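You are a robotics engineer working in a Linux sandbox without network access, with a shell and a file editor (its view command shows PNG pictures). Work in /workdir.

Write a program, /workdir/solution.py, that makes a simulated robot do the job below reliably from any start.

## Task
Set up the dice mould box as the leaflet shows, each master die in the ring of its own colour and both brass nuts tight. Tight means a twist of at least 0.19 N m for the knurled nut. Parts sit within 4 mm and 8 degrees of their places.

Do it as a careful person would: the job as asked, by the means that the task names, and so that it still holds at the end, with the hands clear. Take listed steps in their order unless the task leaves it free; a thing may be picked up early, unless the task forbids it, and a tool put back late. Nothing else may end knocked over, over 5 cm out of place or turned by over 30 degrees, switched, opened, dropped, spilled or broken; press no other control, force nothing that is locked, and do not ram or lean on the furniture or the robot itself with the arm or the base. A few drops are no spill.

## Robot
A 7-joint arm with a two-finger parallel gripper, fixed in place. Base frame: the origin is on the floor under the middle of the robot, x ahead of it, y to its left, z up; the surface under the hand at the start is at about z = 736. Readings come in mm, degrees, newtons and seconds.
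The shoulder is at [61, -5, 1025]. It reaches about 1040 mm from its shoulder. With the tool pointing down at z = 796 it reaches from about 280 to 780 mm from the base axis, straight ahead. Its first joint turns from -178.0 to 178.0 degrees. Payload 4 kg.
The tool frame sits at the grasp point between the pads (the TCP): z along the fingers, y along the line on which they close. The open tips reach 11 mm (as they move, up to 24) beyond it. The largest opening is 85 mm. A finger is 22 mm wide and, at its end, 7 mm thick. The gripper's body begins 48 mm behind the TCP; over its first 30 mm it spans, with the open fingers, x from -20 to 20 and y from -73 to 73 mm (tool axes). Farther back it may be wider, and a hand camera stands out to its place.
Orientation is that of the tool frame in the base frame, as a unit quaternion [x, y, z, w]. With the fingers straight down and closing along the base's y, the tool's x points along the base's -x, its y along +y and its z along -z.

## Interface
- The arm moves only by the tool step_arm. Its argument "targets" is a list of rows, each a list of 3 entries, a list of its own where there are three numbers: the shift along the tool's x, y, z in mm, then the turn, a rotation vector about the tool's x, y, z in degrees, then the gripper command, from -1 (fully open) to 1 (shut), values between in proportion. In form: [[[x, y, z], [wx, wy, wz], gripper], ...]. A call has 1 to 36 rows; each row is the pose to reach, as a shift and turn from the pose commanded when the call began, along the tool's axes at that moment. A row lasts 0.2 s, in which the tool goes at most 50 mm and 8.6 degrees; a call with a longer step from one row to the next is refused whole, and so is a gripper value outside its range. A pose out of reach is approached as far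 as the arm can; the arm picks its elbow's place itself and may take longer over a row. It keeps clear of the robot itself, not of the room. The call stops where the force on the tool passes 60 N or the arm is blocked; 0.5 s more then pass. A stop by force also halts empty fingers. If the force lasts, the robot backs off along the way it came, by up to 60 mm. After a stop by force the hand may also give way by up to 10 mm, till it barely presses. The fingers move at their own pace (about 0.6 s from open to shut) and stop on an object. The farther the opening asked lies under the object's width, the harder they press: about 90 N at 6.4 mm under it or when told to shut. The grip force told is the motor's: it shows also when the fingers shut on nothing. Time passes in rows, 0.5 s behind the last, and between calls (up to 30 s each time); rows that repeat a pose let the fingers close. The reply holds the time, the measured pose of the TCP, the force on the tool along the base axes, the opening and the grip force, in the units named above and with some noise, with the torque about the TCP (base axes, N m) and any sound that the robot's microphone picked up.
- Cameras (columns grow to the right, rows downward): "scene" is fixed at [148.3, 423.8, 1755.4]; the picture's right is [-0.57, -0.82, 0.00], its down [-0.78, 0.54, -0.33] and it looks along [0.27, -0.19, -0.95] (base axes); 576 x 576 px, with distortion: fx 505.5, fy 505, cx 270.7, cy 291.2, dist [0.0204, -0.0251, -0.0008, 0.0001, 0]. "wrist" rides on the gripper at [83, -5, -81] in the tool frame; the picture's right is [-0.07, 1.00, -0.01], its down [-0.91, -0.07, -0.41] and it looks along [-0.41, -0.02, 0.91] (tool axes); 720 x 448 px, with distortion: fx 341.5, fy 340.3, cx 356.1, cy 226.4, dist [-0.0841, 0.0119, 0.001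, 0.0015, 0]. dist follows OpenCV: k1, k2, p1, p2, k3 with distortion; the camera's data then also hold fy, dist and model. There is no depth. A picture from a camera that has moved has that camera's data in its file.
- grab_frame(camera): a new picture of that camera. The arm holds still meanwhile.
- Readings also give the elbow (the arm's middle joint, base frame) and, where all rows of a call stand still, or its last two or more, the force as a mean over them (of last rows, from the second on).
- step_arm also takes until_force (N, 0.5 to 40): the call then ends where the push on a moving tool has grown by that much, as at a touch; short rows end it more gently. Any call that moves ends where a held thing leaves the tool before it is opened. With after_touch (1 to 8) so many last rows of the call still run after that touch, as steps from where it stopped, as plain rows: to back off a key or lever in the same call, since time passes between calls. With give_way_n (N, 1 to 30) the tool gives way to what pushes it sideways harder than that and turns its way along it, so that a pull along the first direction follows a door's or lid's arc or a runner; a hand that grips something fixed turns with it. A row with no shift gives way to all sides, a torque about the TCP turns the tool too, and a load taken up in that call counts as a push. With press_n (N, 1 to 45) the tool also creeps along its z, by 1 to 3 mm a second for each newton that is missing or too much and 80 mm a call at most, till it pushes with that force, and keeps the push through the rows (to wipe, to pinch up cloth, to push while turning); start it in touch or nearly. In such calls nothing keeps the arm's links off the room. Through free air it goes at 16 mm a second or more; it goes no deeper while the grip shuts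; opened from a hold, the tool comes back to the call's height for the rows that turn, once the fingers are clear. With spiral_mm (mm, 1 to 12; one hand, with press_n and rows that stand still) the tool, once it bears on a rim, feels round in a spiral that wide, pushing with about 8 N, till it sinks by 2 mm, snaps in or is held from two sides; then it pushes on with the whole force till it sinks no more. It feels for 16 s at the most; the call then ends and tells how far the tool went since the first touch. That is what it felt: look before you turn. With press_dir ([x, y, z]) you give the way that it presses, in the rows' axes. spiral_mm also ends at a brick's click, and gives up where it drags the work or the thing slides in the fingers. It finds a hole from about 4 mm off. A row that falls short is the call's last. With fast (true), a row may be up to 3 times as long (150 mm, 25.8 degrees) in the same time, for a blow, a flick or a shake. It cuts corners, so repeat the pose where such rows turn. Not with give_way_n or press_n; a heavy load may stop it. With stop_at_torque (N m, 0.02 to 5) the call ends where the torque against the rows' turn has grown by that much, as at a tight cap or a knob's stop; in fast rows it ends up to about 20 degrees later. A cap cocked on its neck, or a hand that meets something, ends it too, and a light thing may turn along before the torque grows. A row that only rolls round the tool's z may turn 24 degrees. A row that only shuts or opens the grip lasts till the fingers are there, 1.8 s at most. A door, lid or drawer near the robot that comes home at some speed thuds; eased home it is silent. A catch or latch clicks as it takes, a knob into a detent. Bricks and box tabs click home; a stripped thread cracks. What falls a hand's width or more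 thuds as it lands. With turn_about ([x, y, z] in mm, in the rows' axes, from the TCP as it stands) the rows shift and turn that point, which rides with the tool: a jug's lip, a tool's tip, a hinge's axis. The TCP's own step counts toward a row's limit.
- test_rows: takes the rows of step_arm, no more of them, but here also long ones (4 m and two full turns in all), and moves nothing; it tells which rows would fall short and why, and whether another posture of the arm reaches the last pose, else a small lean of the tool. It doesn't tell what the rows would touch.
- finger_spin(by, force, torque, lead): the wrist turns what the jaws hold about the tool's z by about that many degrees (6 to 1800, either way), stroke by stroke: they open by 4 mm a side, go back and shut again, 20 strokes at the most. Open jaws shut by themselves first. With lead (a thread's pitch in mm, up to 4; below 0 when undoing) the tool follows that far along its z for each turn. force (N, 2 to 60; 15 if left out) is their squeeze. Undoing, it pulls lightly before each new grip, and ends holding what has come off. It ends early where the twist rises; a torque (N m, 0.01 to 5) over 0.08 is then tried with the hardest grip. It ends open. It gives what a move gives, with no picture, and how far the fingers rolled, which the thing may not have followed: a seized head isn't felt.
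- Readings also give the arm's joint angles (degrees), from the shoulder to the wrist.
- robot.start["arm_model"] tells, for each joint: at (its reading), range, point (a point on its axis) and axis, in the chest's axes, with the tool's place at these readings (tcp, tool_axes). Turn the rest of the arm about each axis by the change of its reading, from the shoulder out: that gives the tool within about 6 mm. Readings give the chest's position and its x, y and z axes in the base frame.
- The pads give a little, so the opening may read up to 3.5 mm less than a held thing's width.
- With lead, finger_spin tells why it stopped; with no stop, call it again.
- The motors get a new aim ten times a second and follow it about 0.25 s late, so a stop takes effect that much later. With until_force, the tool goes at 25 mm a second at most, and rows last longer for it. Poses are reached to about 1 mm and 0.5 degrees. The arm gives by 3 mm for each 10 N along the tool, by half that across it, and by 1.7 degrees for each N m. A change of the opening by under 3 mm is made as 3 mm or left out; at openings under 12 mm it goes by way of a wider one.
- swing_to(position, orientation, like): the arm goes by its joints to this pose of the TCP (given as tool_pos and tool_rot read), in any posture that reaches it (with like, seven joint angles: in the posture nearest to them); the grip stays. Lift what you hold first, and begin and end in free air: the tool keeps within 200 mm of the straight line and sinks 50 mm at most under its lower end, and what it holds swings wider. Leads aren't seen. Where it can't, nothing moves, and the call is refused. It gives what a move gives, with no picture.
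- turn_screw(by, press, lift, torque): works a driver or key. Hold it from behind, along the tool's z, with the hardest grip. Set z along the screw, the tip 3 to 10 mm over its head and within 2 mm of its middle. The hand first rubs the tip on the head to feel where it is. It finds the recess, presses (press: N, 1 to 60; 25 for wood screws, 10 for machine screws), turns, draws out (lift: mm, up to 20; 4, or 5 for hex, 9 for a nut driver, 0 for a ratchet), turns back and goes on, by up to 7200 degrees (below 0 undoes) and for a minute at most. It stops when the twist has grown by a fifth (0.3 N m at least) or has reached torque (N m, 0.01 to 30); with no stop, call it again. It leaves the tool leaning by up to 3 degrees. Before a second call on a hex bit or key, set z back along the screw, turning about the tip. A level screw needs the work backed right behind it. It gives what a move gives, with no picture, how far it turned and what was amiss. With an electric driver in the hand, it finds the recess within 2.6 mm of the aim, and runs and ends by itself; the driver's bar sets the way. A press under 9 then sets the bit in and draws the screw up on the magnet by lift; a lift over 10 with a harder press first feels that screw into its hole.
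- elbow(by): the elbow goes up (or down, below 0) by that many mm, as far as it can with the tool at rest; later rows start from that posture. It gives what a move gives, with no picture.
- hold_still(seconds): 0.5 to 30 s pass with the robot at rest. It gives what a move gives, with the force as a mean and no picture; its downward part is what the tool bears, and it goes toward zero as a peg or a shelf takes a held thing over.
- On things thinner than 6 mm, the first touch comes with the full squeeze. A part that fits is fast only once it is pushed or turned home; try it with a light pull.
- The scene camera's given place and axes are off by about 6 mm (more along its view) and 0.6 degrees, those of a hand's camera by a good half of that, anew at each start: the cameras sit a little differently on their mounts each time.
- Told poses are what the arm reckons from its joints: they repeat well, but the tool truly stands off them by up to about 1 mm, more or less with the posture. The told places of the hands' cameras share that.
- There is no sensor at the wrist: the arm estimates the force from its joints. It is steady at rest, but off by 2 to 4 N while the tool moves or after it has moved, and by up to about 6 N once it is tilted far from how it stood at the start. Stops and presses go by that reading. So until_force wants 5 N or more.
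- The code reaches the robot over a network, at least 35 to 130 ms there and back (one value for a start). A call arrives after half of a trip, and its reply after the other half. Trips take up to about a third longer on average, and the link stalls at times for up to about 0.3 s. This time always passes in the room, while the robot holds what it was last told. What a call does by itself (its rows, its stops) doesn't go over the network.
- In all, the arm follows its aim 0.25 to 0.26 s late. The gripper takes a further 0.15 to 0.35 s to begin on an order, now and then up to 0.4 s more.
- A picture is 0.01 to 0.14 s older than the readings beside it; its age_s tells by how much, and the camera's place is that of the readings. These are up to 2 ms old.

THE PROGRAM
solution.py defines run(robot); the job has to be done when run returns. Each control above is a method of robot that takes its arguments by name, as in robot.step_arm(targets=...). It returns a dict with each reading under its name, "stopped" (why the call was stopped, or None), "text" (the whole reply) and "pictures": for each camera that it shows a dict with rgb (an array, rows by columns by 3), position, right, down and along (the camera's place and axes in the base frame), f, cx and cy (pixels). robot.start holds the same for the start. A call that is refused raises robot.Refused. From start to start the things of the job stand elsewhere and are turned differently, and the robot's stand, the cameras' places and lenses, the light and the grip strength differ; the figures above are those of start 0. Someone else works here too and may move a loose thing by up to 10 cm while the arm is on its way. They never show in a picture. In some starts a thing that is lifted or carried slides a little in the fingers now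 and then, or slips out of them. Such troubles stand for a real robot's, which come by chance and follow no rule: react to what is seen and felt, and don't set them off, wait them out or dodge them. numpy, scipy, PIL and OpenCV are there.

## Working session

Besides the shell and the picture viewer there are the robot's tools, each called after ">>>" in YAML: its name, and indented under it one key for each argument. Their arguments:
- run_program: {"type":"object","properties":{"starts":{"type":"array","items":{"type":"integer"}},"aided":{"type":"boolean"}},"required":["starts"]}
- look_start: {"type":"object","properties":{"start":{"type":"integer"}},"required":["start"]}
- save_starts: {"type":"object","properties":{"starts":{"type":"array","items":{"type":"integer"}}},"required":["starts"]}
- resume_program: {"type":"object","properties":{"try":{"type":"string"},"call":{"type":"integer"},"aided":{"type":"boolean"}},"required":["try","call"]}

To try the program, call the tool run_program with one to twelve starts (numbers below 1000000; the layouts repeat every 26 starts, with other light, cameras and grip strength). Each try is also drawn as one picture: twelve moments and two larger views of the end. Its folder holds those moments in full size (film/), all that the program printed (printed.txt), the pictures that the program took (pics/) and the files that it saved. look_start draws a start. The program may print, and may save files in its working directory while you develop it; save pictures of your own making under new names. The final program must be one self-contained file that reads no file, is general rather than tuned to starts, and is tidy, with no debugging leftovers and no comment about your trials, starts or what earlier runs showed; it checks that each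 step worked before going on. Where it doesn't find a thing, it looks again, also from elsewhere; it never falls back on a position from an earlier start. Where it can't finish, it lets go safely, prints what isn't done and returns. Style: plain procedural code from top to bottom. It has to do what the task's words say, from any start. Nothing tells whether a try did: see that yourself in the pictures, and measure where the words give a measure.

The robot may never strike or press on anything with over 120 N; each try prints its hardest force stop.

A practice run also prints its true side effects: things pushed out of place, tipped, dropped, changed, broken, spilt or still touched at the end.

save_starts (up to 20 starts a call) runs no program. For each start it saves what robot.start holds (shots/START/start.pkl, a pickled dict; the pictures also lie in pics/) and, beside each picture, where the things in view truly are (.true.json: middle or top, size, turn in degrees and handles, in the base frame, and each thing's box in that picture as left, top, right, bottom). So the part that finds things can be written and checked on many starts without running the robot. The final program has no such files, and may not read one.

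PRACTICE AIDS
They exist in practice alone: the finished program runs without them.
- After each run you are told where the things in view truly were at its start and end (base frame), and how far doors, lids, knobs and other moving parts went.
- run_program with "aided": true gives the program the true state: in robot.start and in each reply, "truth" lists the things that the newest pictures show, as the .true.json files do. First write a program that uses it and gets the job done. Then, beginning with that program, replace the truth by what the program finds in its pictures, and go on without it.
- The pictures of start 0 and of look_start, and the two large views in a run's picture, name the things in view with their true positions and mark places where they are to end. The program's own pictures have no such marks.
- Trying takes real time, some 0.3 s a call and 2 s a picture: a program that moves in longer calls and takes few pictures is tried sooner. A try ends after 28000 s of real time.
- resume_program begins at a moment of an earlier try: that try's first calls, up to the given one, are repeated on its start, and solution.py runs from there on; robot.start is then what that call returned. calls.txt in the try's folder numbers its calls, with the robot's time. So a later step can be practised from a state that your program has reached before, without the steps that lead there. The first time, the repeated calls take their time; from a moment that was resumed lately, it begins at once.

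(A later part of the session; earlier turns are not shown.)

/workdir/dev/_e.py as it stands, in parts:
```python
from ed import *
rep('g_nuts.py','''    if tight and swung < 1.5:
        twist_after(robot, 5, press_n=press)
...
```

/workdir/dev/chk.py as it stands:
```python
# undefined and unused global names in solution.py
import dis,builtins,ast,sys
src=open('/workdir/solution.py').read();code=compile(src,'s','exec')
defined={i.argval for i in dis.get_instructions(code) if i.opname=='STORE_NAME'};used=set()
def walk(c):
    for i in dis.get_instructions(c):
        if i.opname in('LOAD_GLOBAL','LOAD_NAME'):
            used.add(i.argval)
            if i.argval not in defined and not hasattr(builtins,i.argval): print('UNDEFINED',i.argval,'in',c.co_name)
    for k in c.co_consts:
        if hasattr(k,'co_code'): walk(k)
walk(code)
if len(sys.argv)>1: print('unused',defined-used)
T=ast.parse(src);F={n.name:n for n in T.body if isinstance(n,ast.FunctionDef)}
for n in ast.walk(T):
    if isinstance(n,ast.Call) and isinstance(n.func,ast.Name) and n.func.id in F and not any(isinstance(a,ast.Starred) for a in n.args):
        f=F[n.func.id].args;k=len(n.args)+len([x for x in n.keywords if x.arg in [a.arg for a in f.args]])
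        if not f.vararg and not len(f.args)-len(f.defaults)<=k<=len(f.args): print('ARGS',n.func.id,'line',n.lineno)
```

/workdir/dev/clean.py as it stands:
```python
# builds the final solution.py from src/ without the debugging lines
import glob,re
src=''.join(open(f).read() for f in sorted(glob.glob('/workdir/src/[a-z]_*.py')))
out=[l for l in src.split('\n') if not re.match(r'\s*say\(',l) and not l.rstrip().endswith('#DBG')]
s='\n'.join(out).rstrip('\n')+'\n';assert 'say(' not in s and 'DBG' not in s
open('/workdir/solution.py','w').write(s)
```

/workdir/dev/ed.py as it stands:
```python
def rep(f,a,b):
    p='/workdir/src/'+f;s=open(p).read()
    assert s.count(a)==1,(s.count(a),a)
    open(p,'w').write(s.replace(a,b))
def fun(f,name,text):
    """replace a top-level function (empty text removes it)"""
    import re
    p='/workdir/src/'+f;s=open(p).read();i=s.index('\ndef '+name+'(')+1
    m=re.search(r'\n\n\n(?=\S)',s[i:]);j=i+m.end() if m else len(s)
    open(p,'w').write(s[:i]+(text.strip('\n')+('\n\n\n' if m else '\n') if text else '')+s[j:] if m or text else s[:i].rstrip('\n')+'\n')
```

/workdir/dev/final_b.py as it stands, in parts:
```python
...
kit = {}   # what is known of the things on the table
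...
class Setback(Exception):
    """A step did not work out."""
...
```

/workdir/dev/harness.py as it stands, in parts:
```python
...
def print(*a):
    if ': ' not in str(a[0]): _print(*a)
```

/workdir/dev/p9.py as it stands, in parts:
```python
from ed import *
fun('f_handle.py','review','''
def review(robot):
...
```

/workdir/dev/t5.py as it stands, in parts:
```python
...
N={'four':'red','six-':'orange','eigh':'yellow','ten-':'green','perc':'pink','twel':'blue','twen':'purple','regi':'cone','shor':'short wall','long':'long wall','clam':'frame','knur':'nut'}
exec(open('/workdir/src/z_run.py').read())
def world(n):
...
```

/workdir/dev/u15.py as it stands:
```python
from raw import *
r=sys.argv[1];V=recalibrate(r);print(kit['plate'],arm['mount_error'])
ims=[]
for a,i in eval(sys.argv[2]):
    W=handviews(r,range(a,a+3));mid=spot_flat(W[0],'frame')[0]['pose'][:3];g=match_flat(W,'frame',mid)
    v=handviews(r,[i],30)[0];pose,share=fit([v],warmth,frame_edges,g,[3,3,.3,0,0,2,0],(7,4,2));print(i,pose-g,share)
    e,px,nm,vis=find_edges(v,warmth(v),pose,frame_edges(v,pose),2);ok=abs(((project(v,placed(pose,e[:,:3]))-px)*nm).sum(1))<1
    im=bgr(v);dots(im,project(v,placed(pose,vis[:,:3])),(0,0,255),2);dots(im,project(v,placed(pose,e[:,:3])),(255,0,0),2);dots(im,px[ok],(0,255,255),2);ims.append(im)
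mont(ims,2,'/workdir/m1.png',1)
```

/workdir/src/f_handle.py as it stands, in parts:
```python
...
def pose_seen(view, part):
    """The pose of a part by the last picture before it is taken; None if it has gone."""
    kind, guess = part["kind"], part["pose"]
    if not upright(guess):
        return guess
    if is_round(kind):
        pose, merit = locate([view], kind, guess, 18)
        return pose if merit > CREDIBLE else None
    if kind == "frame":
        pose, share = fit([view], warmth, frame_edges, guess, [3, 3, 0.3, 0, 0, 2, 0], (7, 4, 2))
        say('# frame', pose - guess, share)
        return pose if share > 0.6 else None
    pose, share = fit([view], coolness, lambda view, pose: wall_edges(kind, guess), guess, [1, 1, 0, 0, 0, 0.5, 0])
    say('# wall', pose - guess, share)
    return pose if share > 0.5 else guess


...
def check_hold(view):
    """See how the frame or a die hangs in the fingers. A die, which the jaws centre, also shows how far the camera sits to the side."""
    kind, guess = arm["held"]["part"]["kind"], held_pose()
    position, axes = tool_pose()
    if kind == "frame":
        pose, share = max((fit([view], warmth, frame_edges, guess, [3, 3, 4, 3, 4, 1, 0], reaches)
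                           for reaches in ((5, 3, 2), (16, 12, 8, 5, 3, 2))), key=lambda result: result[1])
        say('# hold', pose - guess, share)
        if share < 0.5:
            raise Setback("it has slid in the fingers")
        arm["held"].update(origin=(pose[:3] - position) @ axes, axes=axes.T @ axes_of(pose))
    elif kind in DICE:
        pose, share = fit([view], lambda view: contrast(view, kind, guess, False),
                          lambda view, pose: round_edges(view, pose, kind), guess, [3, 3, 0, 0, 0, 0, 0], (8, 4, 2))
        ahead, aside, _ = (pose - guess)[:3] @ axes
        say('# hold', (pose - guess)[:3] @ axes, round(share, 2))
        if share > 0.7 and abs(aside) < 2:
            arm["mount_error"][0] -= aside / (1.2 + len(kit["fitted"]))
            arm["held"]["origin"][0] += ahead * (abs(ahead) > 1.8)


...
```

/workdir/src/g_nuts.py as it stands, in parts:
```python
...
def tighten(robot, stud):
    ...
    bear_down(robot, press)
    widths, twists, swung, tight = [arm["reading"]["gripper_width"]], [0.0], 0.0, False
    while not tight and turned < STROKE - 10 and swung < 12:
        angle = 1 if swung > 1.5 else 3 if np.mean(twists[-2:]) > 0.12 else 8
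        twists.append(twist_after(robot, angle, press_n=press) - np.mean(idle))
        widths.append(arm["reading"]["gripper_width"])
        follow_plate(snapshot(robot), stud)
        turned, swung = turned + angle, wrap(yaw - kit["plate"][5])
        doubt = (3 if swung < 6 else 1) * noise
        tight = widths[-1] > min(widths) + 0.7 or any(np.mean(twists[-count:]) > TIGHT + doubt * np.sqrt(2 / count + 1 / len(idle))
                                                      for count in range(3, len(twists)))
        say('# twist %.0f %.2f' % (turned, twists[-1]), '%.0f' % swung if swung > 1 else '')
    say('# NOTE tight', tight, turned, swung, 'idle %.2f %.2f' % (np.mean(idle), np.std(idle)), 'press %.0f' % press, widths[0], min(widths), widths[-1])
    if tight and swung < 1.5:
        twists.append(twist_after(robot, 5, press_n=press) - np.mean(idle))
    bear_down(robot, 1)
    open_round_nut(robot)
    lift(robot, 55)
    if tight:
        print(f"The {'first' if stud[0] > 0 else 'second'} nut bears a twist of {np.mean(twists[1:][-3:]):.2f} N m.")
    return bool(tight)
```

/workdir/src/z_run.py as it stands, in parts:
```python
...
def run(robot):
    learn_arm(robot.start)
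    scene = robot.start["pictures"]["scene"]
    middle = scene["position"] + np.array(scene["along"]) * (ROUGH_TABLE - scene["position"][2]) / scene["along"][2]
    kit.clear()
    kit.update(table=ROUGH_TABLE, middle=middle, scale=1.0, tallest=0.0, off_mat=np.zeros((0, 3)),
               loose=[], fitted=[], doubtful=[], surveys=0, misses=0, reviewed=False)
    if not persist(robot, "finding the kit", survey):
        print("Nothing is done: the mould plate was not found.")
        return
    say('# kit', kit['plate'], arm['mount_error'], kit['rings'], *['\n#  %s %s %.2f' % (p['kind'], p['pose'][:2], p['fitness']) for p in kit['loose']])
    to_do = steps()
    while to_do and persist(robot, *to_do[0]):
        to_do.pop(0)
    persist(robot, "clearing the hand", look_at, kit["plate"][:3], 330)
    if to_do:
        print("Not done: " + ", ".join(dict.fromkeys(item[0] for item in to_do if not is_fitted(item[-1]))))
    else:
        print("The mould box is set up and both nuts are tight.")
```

View /workdir/m1.png

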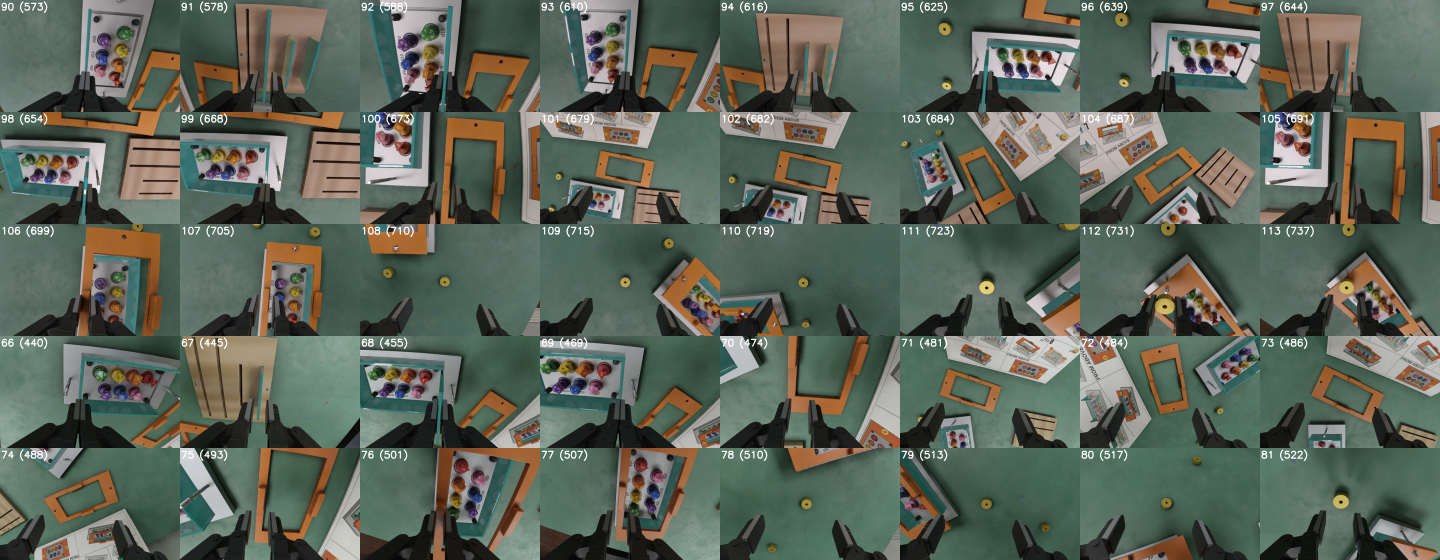

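```bash
cd /workdir/dev; python3 u15.py 054_start528 "(102,100),(102,105)"
```

```text
[621.58 137.6  765.15   0.06  -0.06  86.31   0.95] [ 0.93 -2.57 -4.73  0.05 -0.05  0.85]
# flat frame [767.56  23.2  756.88   1.46  -0.13  83.72] agree 0.82 share 0.88
100 [-0.37 -1.03 -1.    0.    0.   -0.01  0.  ] 0.6506024096385542
# flat frame [767.56  23.2  756.88   1.46  -0.13  83.72] agree 0.82 share 0.88
105 [-0.28 -0.89 -0.86  0.    0.    0.01  0.  ] 0.6987951807228916
```

View /workdir/m1.png

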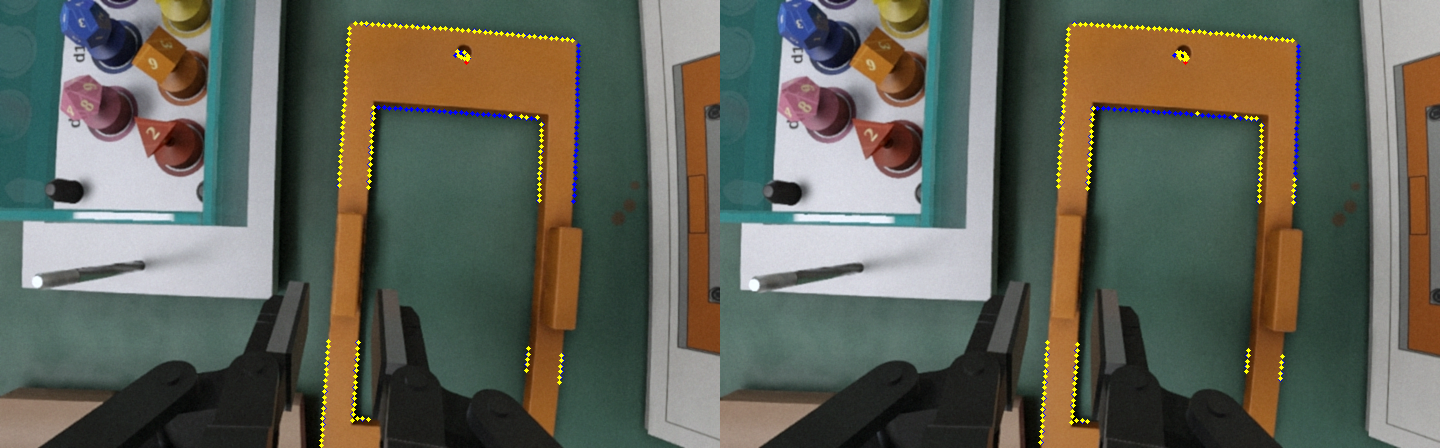

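```bash
cd /workdir/dev; python3 - <<'E'
from ed import *
rep('f_handle.py','return pose if share > 0.6 else None','return pose if share > 0.35 else None')
rep('f_handle.py','''        if share < 0.5:
            raise Setback("it has slid''','''        if share < 0.4:
            raise Setback("it has slid''')
E
ls ../runs/054_start530; tail -150 ../runs/054_start530/calls.txt | head -30 | cut -c1-200; grep -h "NOTE tight" ../runs/05[01]*/trace.txt | cut -c1-110
```

```text
calls.txt
film
film.png
pics
printed.txt
solution.py
1001 1783.8 s step_arm
1002 1783.8 s grab_frame
1003 1785.1 s step_arm
1004 1785.2 s grab_frame
1005 1786.5 s step_arm
1006 1786.5 s grab_frame
1007 1788.0 s step_arm
1008 1788.1 s grab_frame
1009 1789.4 s step_arm
1010 1789.5 s grab_frame
1011 1790.8 s step_arm
1012 1790.8 s grab_frame
1013 1792.1 s step_arm
1014 1792.2 s grab_frame
1015 1793.5 s step_arm
1016 1793.6 s grab_frame
1017 1794.9 s step_arm
1018 1794.9 s grab_frame
1019 1796.2 s step_arm
1020 1796.3 s grab_frame
1021 1797.6 s step_arm
1022 1797.6 s grab_frame
1023 1798.9 s step_arm
1024 1799.0 s grab_frame
1025 1800.3 s step_arm
1026 1800.3 s grab_frame
1027 1801.6 s step_arm
1028 1801.7 s grab_frame
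1029 1803.0 s step_arm
1030 1803.0 s grab_frame
# NOTE tight True 107 1.234972293688088 idle -0.02 0.05 press 17 23.7 23.7 23.7
# NOTE tight True 236 0.5323220998644729 idle -0.02 0.05 press 17 23.7 23.7 23.7
# NOTE tight True 28 3.8029245114549894 idle -0.03 0.06 press 17 24.0 23.7 23.7
# NOTE tight True 32 0.38004925686675506 idle -0.05 0.05 press 17 23.7 23.7 23.7
# NOTE tight True 207 0.4255995773146992 idle -0.11 0.06 press 19 24.0 24.0 24.0
# NOTE tight True 228 0.13553572275975512 idle -0.09 0.07 press 19 24.4 24.0 24.4
# NOTE tight True 279 -0.1404838040483014 idle -0.04 0.06 press 18 24.4 24.4 24.4
# NOTE tight True 255 0.6970154347795017 idle -0.05 0.09 press 18 24.4 24.4 24.8
# NOTE tight True 222 0.06945007881409992 idle 0.12 0.05 press 8 24.5 24.5 24.8
# NOTE tight True 70 -0.10138010082476967 idle 0.09 0.05 press 8 24.5 24.5 24.8
# NOTE tight False 280 0.041115244780286275 idle -0.04 0.07 press 12 24.1 24.1 24.1
# NOTE tight True 23 0.15893685556898163 idle -0.08 0.06 press 12 24.1 24.1 24.4
# NOTE tight True 255 0.14653100598752644 idle -0.05 0.06 press 12 24.1 24.1 24.9
# NOTE tight False 278 -0.18338400203657557 idle 0.04 0.06 press 20 23.9 23.7 23.7
# NOTE tight True 23 0.1549856444025295 idle 0.06 0.08 press 20 23.9 23.1 23.1
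# NOTE tight True 276 0.30993334125557226 idle 0.06 0.05 press 20 23.7 23.7 23.7
# NOTE tight True 172 0.21807301130832002 idle -0.07 0.04 press 12 24.8 24.8 25.2
# NOTE tight True 150 -0.11512591932304872 idle -0.07 0.04 press 12 24.8 24.8 25.2
# NOTE tight True 14 0.1914110889021572 idle -0.06 0.04 press 12 25.5 25.5 26.2
# NOTE tight True 32 0.21975184262123548 idle -0.12 0.04 press 12 24.8 24.8 25.2
# NOTE tight True 112 -0.15289036002735656 idle -0.07 0.04 press 19 25.2 24.8 25.2
# NOTE tight True 39 0.06206107915880921 idle -0.10 0.04 press 19 25.2 25.2 25.2
# NOTE tight True 41 -0.2833296846089013 idle -0.06 0.04 press 19 25.2 25.2 25.2
# NOTE tight True 14 0.6402459483435052 idle -0.08 0.06 press 19 25.2 25.2 25.2
```

View /workdir/runs/054_start530/film.png

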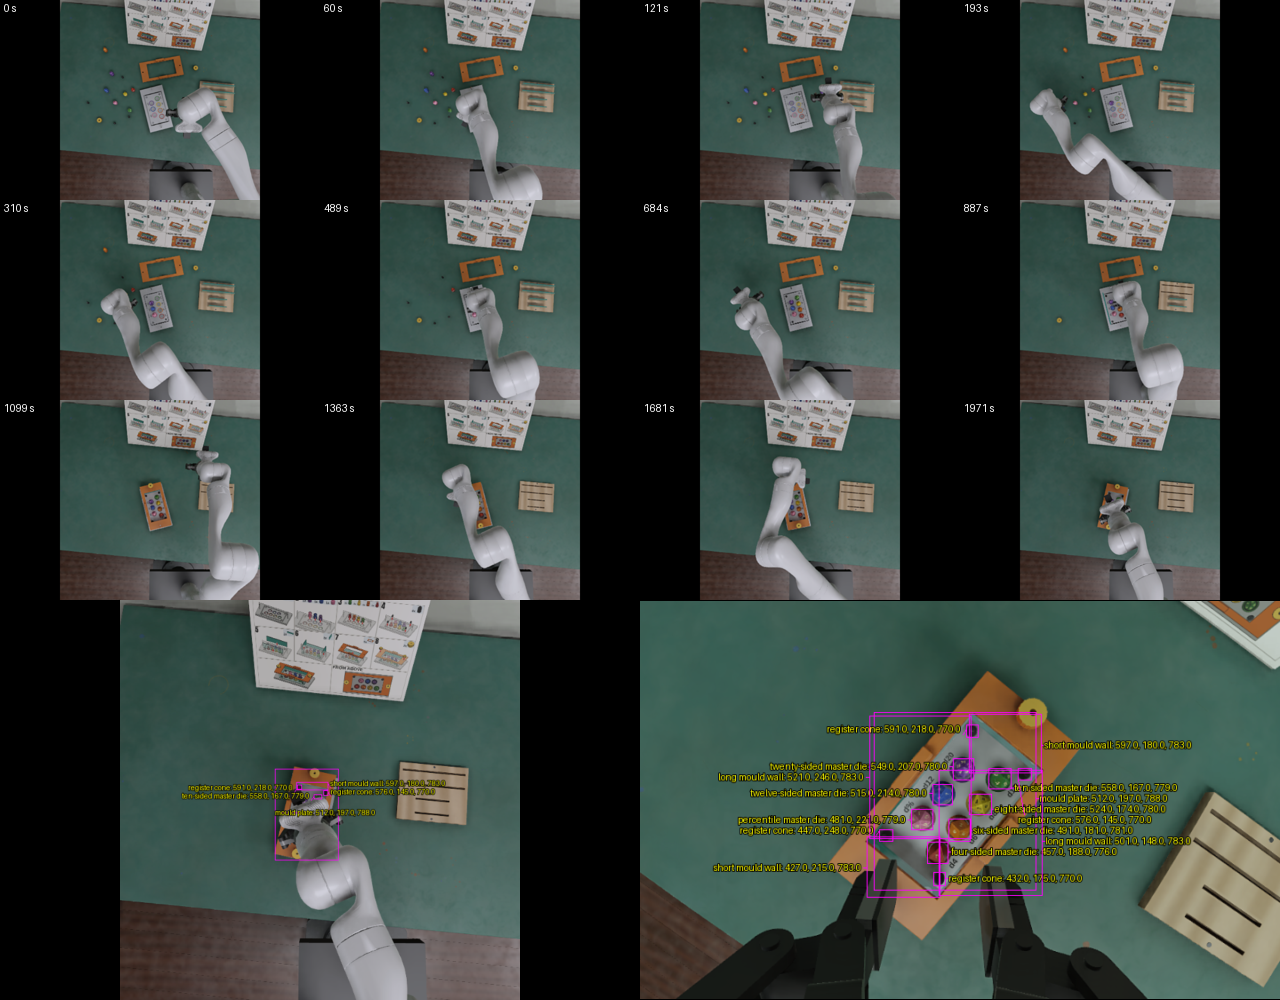

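```bash
cd /workdir/dev; python3 - <<'E'
from ed import *
rep('g_nuts.py','doubt = (3 if swung < 6 else 1) * noise','doubt = (1 if swung > 1.5 and kit["swung"] + swung > 6 else 3) * noise')
rep('g_nuts.py','''    if tight and swung < 1.5:''','''    kit["swung"] += swung
    if tight and swung < 1.5:''')
rep('z_run.py','surveys=0, misses=0,','surveys=0, misses=0, swung=0.0,')
E
cd ..; sh dev/mk.sh; cat dev/mk.sh
```

```text
cd /workdir; cat src/[a-z]_*.py $1 dev/dbg.py > solution.py; python3 dev/chk.py
```

>>> run_program:
  starts: [530,531,535,202]
  aided: true

```text
start 530: the program ran to its end; ended at 1921 s after 1138 calls; force stops 0; side effects: none; picture: runs/056_start530/film.png
truly, at the start (base frame, mm): mould plate middle [509.0, 181.0, 788.0], turned 15.0 degrees; four-sided master die middle [614.0, 313.0, 765.0], turned 177.0 degrees; six-sided master die middle [851.0, 481.0, 769.0], turned -145.0 degrees; eight-sided master die middle [590.0, 357.0, 769.0], turned 34.0 degrees; ten-sided master die middle [496.0, 328.0, 768.0], turned -22.0 degrees; percentile master die middle [539.0, 411.0, 768.0], turned -105.0 degrees; twelve-sided master die middle [609.0, 464.0, 768.0], turned 61.0 degrees; twenty-sided master die middle [707.0, 437.0, 769.0], turned 20.0 degrees; register cone middle [424.0, 412.0, 759.0], turned 177.0 degrees; register cone middle [689.0, 376.0, 759.0], turned 11.0 degrees; register cone middle [460.0, 333.0, 759.0], turned 137.0 degrees; register cone middle [539.0, 568.0, 759.0], turned 15.0 degrees; short mould wall middle [518.0, -154.0, 779.0], turned -95.0 degrees; short mould wall middle [558.0, -157.0, 779.0], turned -95.0 degrees; long mould wall middle [598.0, -161.0, 779.0], turned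 -95.0 degrees; long mould wall middle [638.0, -165.0, 779.0], turned -95.0 degrees
truly, at the end (base frame, mm): mould plate middle [512.0, 183.0, 788.0], turned -9.0 degrees; four-sided master die middle [458.0, 172.0, 776.0], turned 154.0 degrees; six-sided master die middle [491.0, 167.0, 781.0], turned 144.0 degrees; eight-sided master die middle [526.0, 161.0, 780.0], turned -9.0 degrees; ten-sided master die middle [560.0, 156.0, 779.0], turned -84.0 degrees; percentile master die middle [480.0, 206.0, 779.0], turned -140.0 degrees; twelve-sided master die middle [515.0, 201.0, 780.0], turned 27.0 degrees; twenty-sided master die middle [549.0, 195.0, 780.0], turned -7.0 degrees; register cone middle [433.0, 158.0, 770.0], turned 178.0 degrees; register cone middle [445.0, 232.0, 770.0], turned -16.0 degrees; register cone middle [590.0, 208.0, 770.0], turned 90.0 degrees; register cone middle [579.0, 134.0, 770.0], turned -81.0 degrees; short mould wall middle [427.0, 197.0, 783.0], turned 81.0 degrees; short mould wall middle [598.0, 169.0, 783.0], turned 81.0 degrees; long mould wall middle [504.0, 133.0, 783.0], turned -9.0 degrees; long mould wall middle [520.0, 233.0, 783.0], turned -9.0 degrees
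fitting a cone: it slipped out of the fingers
The first nut bears a twist of 0.29 N m.
The second nut bears a twist of 0.30 N m.
The first nut bears a twist of 0.31 N m.
The second nut bears a twist of 0.35 N m.
The mould box is set up and both nuts are tight.
real 1978

start 531: the program ran to its end; ended at 1757 s after 1065 calls; force stops 0; side effects: none; picture: runs/056_start531/film.png
truly, at the start (base frame, mm): mould plate middle [550.0, 77.0, 771.0], turned -77.0 degrees; four-sided master die middle [649.0, -74.0, 748.0], turned 110.0 degrees; six-sided master die middle [726.0, 261.0, 752.0], turned -12.0 degrees; eight-sided master die middle [550.0, 256.0, 751.0], turned 59.0 degrees; ten-sided master die middle [436.0, 336.0, 750.0], turned 142.0 degrees; percentile master die middle [414.0, 287.0, 750.0], turned -28.0 degrees; twelve-sided master die middle [502.0, 284.0, 751.0], turned 48.0 degrees; twenty-sided master die middle [658.0, 254.0, 751.0], turned 30.0 degrees; register cone middle [395.0, 142.0, 741.0], turned 71.0 degrees; register cone middle [823.0, 275.0, 741.0], turned -161.0 degrees; register cone middle [598.0, 284.0, 741.0], turned 43.0 degrees; register cone middle [695.0, 312.0, 741.0], turned 159.0 degrees; short mould wall middle [486.0, -196.0, 762.0], turned -95.0 degrees; short mould wall middle [526.0, -200.0, 762.0], turned -95.0 degrees; long mould wall middle [567.0, -204.0, 762.0], turned -95.0 degrees; long mould wall middle [607.0, -208.0, 762.0], turned -95.0 degrees
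truly, at the end (base frame, mm): mould plate middle [549.0, 78.0, 771.0], turned -78.0 degrees; four-sided master die middle [519.0, 125.0, 759.0], turned 55.0 degrees; six-sided master die middle [527.0, 90.0, 764.0], turned -114.0 degrees; eight-sided master die middle [534.0, 57.0, 763.0], turned -46.0 degrees; ten-sided master die middle [541.0, 22.0, 762.0], turned 98.0 degrees; percentile master die middle [560.0, 116.0, 762.0], turned -114.0 degrees; twelve-sided master die middle [567.0, 82.0, 762.0], turned -32.0 degrees; twenty-sided master die middle [575.0, 47.0, 763.0], turned 5.0 degrees; register cone middle [496.0, 142.0, 753.0], turned 16.0 degrees; register cone middle [528.0, -3.0, 753.0], turned -124.0 degrees; register cone middle [602.0, 13.0, 753.0], turned 27.0 degrees; register cone middle [571.0, 159.0, 753.0], turned 146.0 degrees; short mould wall middle [531.0, 163.0, 765.0], turned 12.0 degrees; short mould wall middle [569.0, -8.0, 765.0], turned 12.0 degrees; long mould wall middle [499.0, 67.0, 765.0], turned -78.0 degrees; long mould wall middle [599.0, 88.0, 765.0], turned -78.0 degrees
fitting a nut: it is not where it was seen
The first nut bears a twist of 0.55 N m.
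The second nut bears a twist of 0.43 N m.
The first nut bears a twist of 0.64 N m.
The second nut bears a twist of 0.57 N m.
The mould box is set up and both nuts are tight.
real 1801

start 535: the program ran to its end; ended at 1974 s after 1159 calls; force stops 0; side effects: none; picture: runs/056_start535/film.png
truly, at the start (base frame, mm): mould plate middle [542.0, 97.0, 786.0], turned -94.0 degrees; four-sided master die middle [339.0, 495.0, 763.0], turned 59.0 degrees; six-sided master die middle [539.0, 398.0, 767.0], turned 23.0 degrees; eight-sided master die middle [524.0, 274.0, 767.0], turned 55.0 degrees; ten-sided master die middle [377.0, 430.0, 766.0], turned 22.0 degrees; percentile master die middle [739.0, 329.0, 766.0], turned 4.0 degrees; twelve-sided master die middle [600.0, 400.0, 766.0], turned -84.0 degrees; twenty-sided master die middle [680.0, 373.0, 767.0], turned 179.0 degrees; register cone middle [807.0, 252.0, 757.0], turned 77.0 degrees; register cone middle [633.0, 438.0, 757.0], turned 104.0 degrees; register cone middle [433.0, 178.0, 757.0], turned 139.0 degrees; register cone middle [687.0, 257.0, 757.0], turned 142.0 degrees; short mould wall middle [529.0, -181.0, 777.0], turned -86.0 degrees; short mould wall middle [569.0, -179.0, 777.0], turned -86.0 degrees; long mould wall middle [609.0, -176.0, 777.0], turned -86.0 degrees; long mould wall middle [649.0, -173.0, 777.0], turned -86.0 degrees
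truly, at the end (base frame, mm): mould plate middle [543.0, 100.0, 786.0], turned -111.0 degrees; four-sided master die middle [544.0, 155.0, 774.0], turned -53.0 degrees; six-sided master die middle [532.0, 123.0, 779.0], turned 52.0 degrees; eight-sided master die middle [519.0, 91.0, 778.0], turned 63.0 degrees; ten-sided master die middle [507.0, 59.0, 777.0], turned -37.0 degrees; percentile master die middle [573.0, 126.0, 777.0], turned -131.0 degrees; twelve-sided master die middle [560.0, 94.0, 778.0], turned -79.0 degrees; twenty-sided master die middle [548.0, 61.0, 778.0], turned -51.0 degrees; register cone middle [534.0, 183.0, 768.0], turned -8.0 degrees; register cone middle [482.0, 44.0, 768.0], turned 91.0 degrees; register cone middle [605.0, 156.0, 768.0], turned 93.0 degrees; register cone middle [552.0, 18.0, 768.0], turned 98.0 degrees; short mould wall middle [574.0, 181.0, 780.0], turned -21.0 degrees; short mould wall middle [513.0, 19.0, 781.0], turned -21.0 degrees; long mould wall middle [496.0, 118.0, 780.0], turned 69.0 degrees; long mould wall middle [590.0, 83.0, 780.0], turned 69.0 degrees
fitting the purple die: it slipped out of the fingers
fitting the purple die: it slipped out of the fingers
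fitting the pink die: it slipped out of the fingers
The first nut bears a twist of 0.39 N m.
The second nut bears a twist of 0.44 N m.
The first nut bears a twist of 0.28 N m.
The second nut bears a twist of 0.33 N m.
The mould box is set up and both nuts are tight.
real 1947

start 202: the program ran to its end; ended at 1890 s after 1085 calls; force stops 0; side effects: none; picture: runs/056_start202/film.png
truly, at the start (base frame, mm): mould plate middle [532.0, 219.0, 789.0], turned -98.0 degrees; four-sided master die middle [609.0, 672.0, 765.0], turned -54.0 degrees; six-sided master die middle [384.0, 336.0, 769.0], turned 58.0 degrees; eight-sided master die middle [646.0, 457.0, 768.0], turned 128.0 degrees; ten-sided master die middle [439.0, 242.0, 768.0], turned -177.0 degrees; percentile master die middle [306.0, 528.0, 768.0], turned -17.0 degrees; twelve-sided master die middle [719.0, 370.0, 768.0], turned 27.0 degrees; twenty-sided master die middle [629.0, 623.0, 769.0], turned 28.0 degrees; register cone middle [368.0, 173.0, 758.0], turned -111.0 degrees; register cone middle [444.0, 469.0, 758.0], turned -60.0 degrees; register cone middle [599.0, 417.0, 758.0], turned 18.0 degrees; register cone middle [373.0, 472.0, 758.0], turned -53.0 degrees; short mould wall middle [488.0, -50.0, 779.0], turned -91.0 degrees; short mould wall middle [530.0, -51.0, 779.0], turned -91.0 degrees; long mould wall middle [572.0, -52.0, 779.0], turned -91.0 degrees; long mould wall middle [613.0, -52.0, 779.0], turned -91.0 degrees
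truly, at the end (base frame, mm): mould plate middle [531.0, 220.0, 789.0], turned -98.0 degrees; four-sided master die middle [519.0, 276.0, 776.0], turned -39.0 degrees; six-sided master die middle [515.0, 240.0, 781.0], turned 93.0 degrees; eight-sided master die middle [509.0, 204.0, 780.0], turned 171.0 degrees; ten-sided master die middle [504.0, 170.0, 779.0], turned -159.0 degrees; percentile master die middle [555.0, 252.0, 779.0], turned -30.0 degrees; twelve-sided master die middle [550.0, 217.0, 780.0], turned 49.0 degrees; twenty-sided master die middle [545.0, 182.0, 780.0], turned 0.0 degrees; register cone middle [482.0, 150.0, 770.0], turned -103.0 degrees; register cone middle [559.0, 139.0, 770.0], turned -90.0 degrees; register cone middle [581.0, 290.0, 770.0], turned 17.0 degrees; register cone middle [504.0, 300.0, 770.0], turned -163.0 degrees; short mould wall middle [545.0, 308.0, 783.0], turned -8.0 degrees; short mould wall middle [519.0, 131.0, 783.0], turned -8.0 degrees; long mould wall middle [480.0, 227.0, 783.0], turned 82.0 degrees; long mould wall middle [583.0, 212.0, 783.0], turned 82.0 degrees
The first nut bears a twist of 0.53 N m.
The second nut bears a twist of 0.68 N m.
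The first nut bears a twist of 0.70 N m.
The second nut bears a twist of 0.91 N m.
The mould box is set up and both nuts are tight.
real 1795
```

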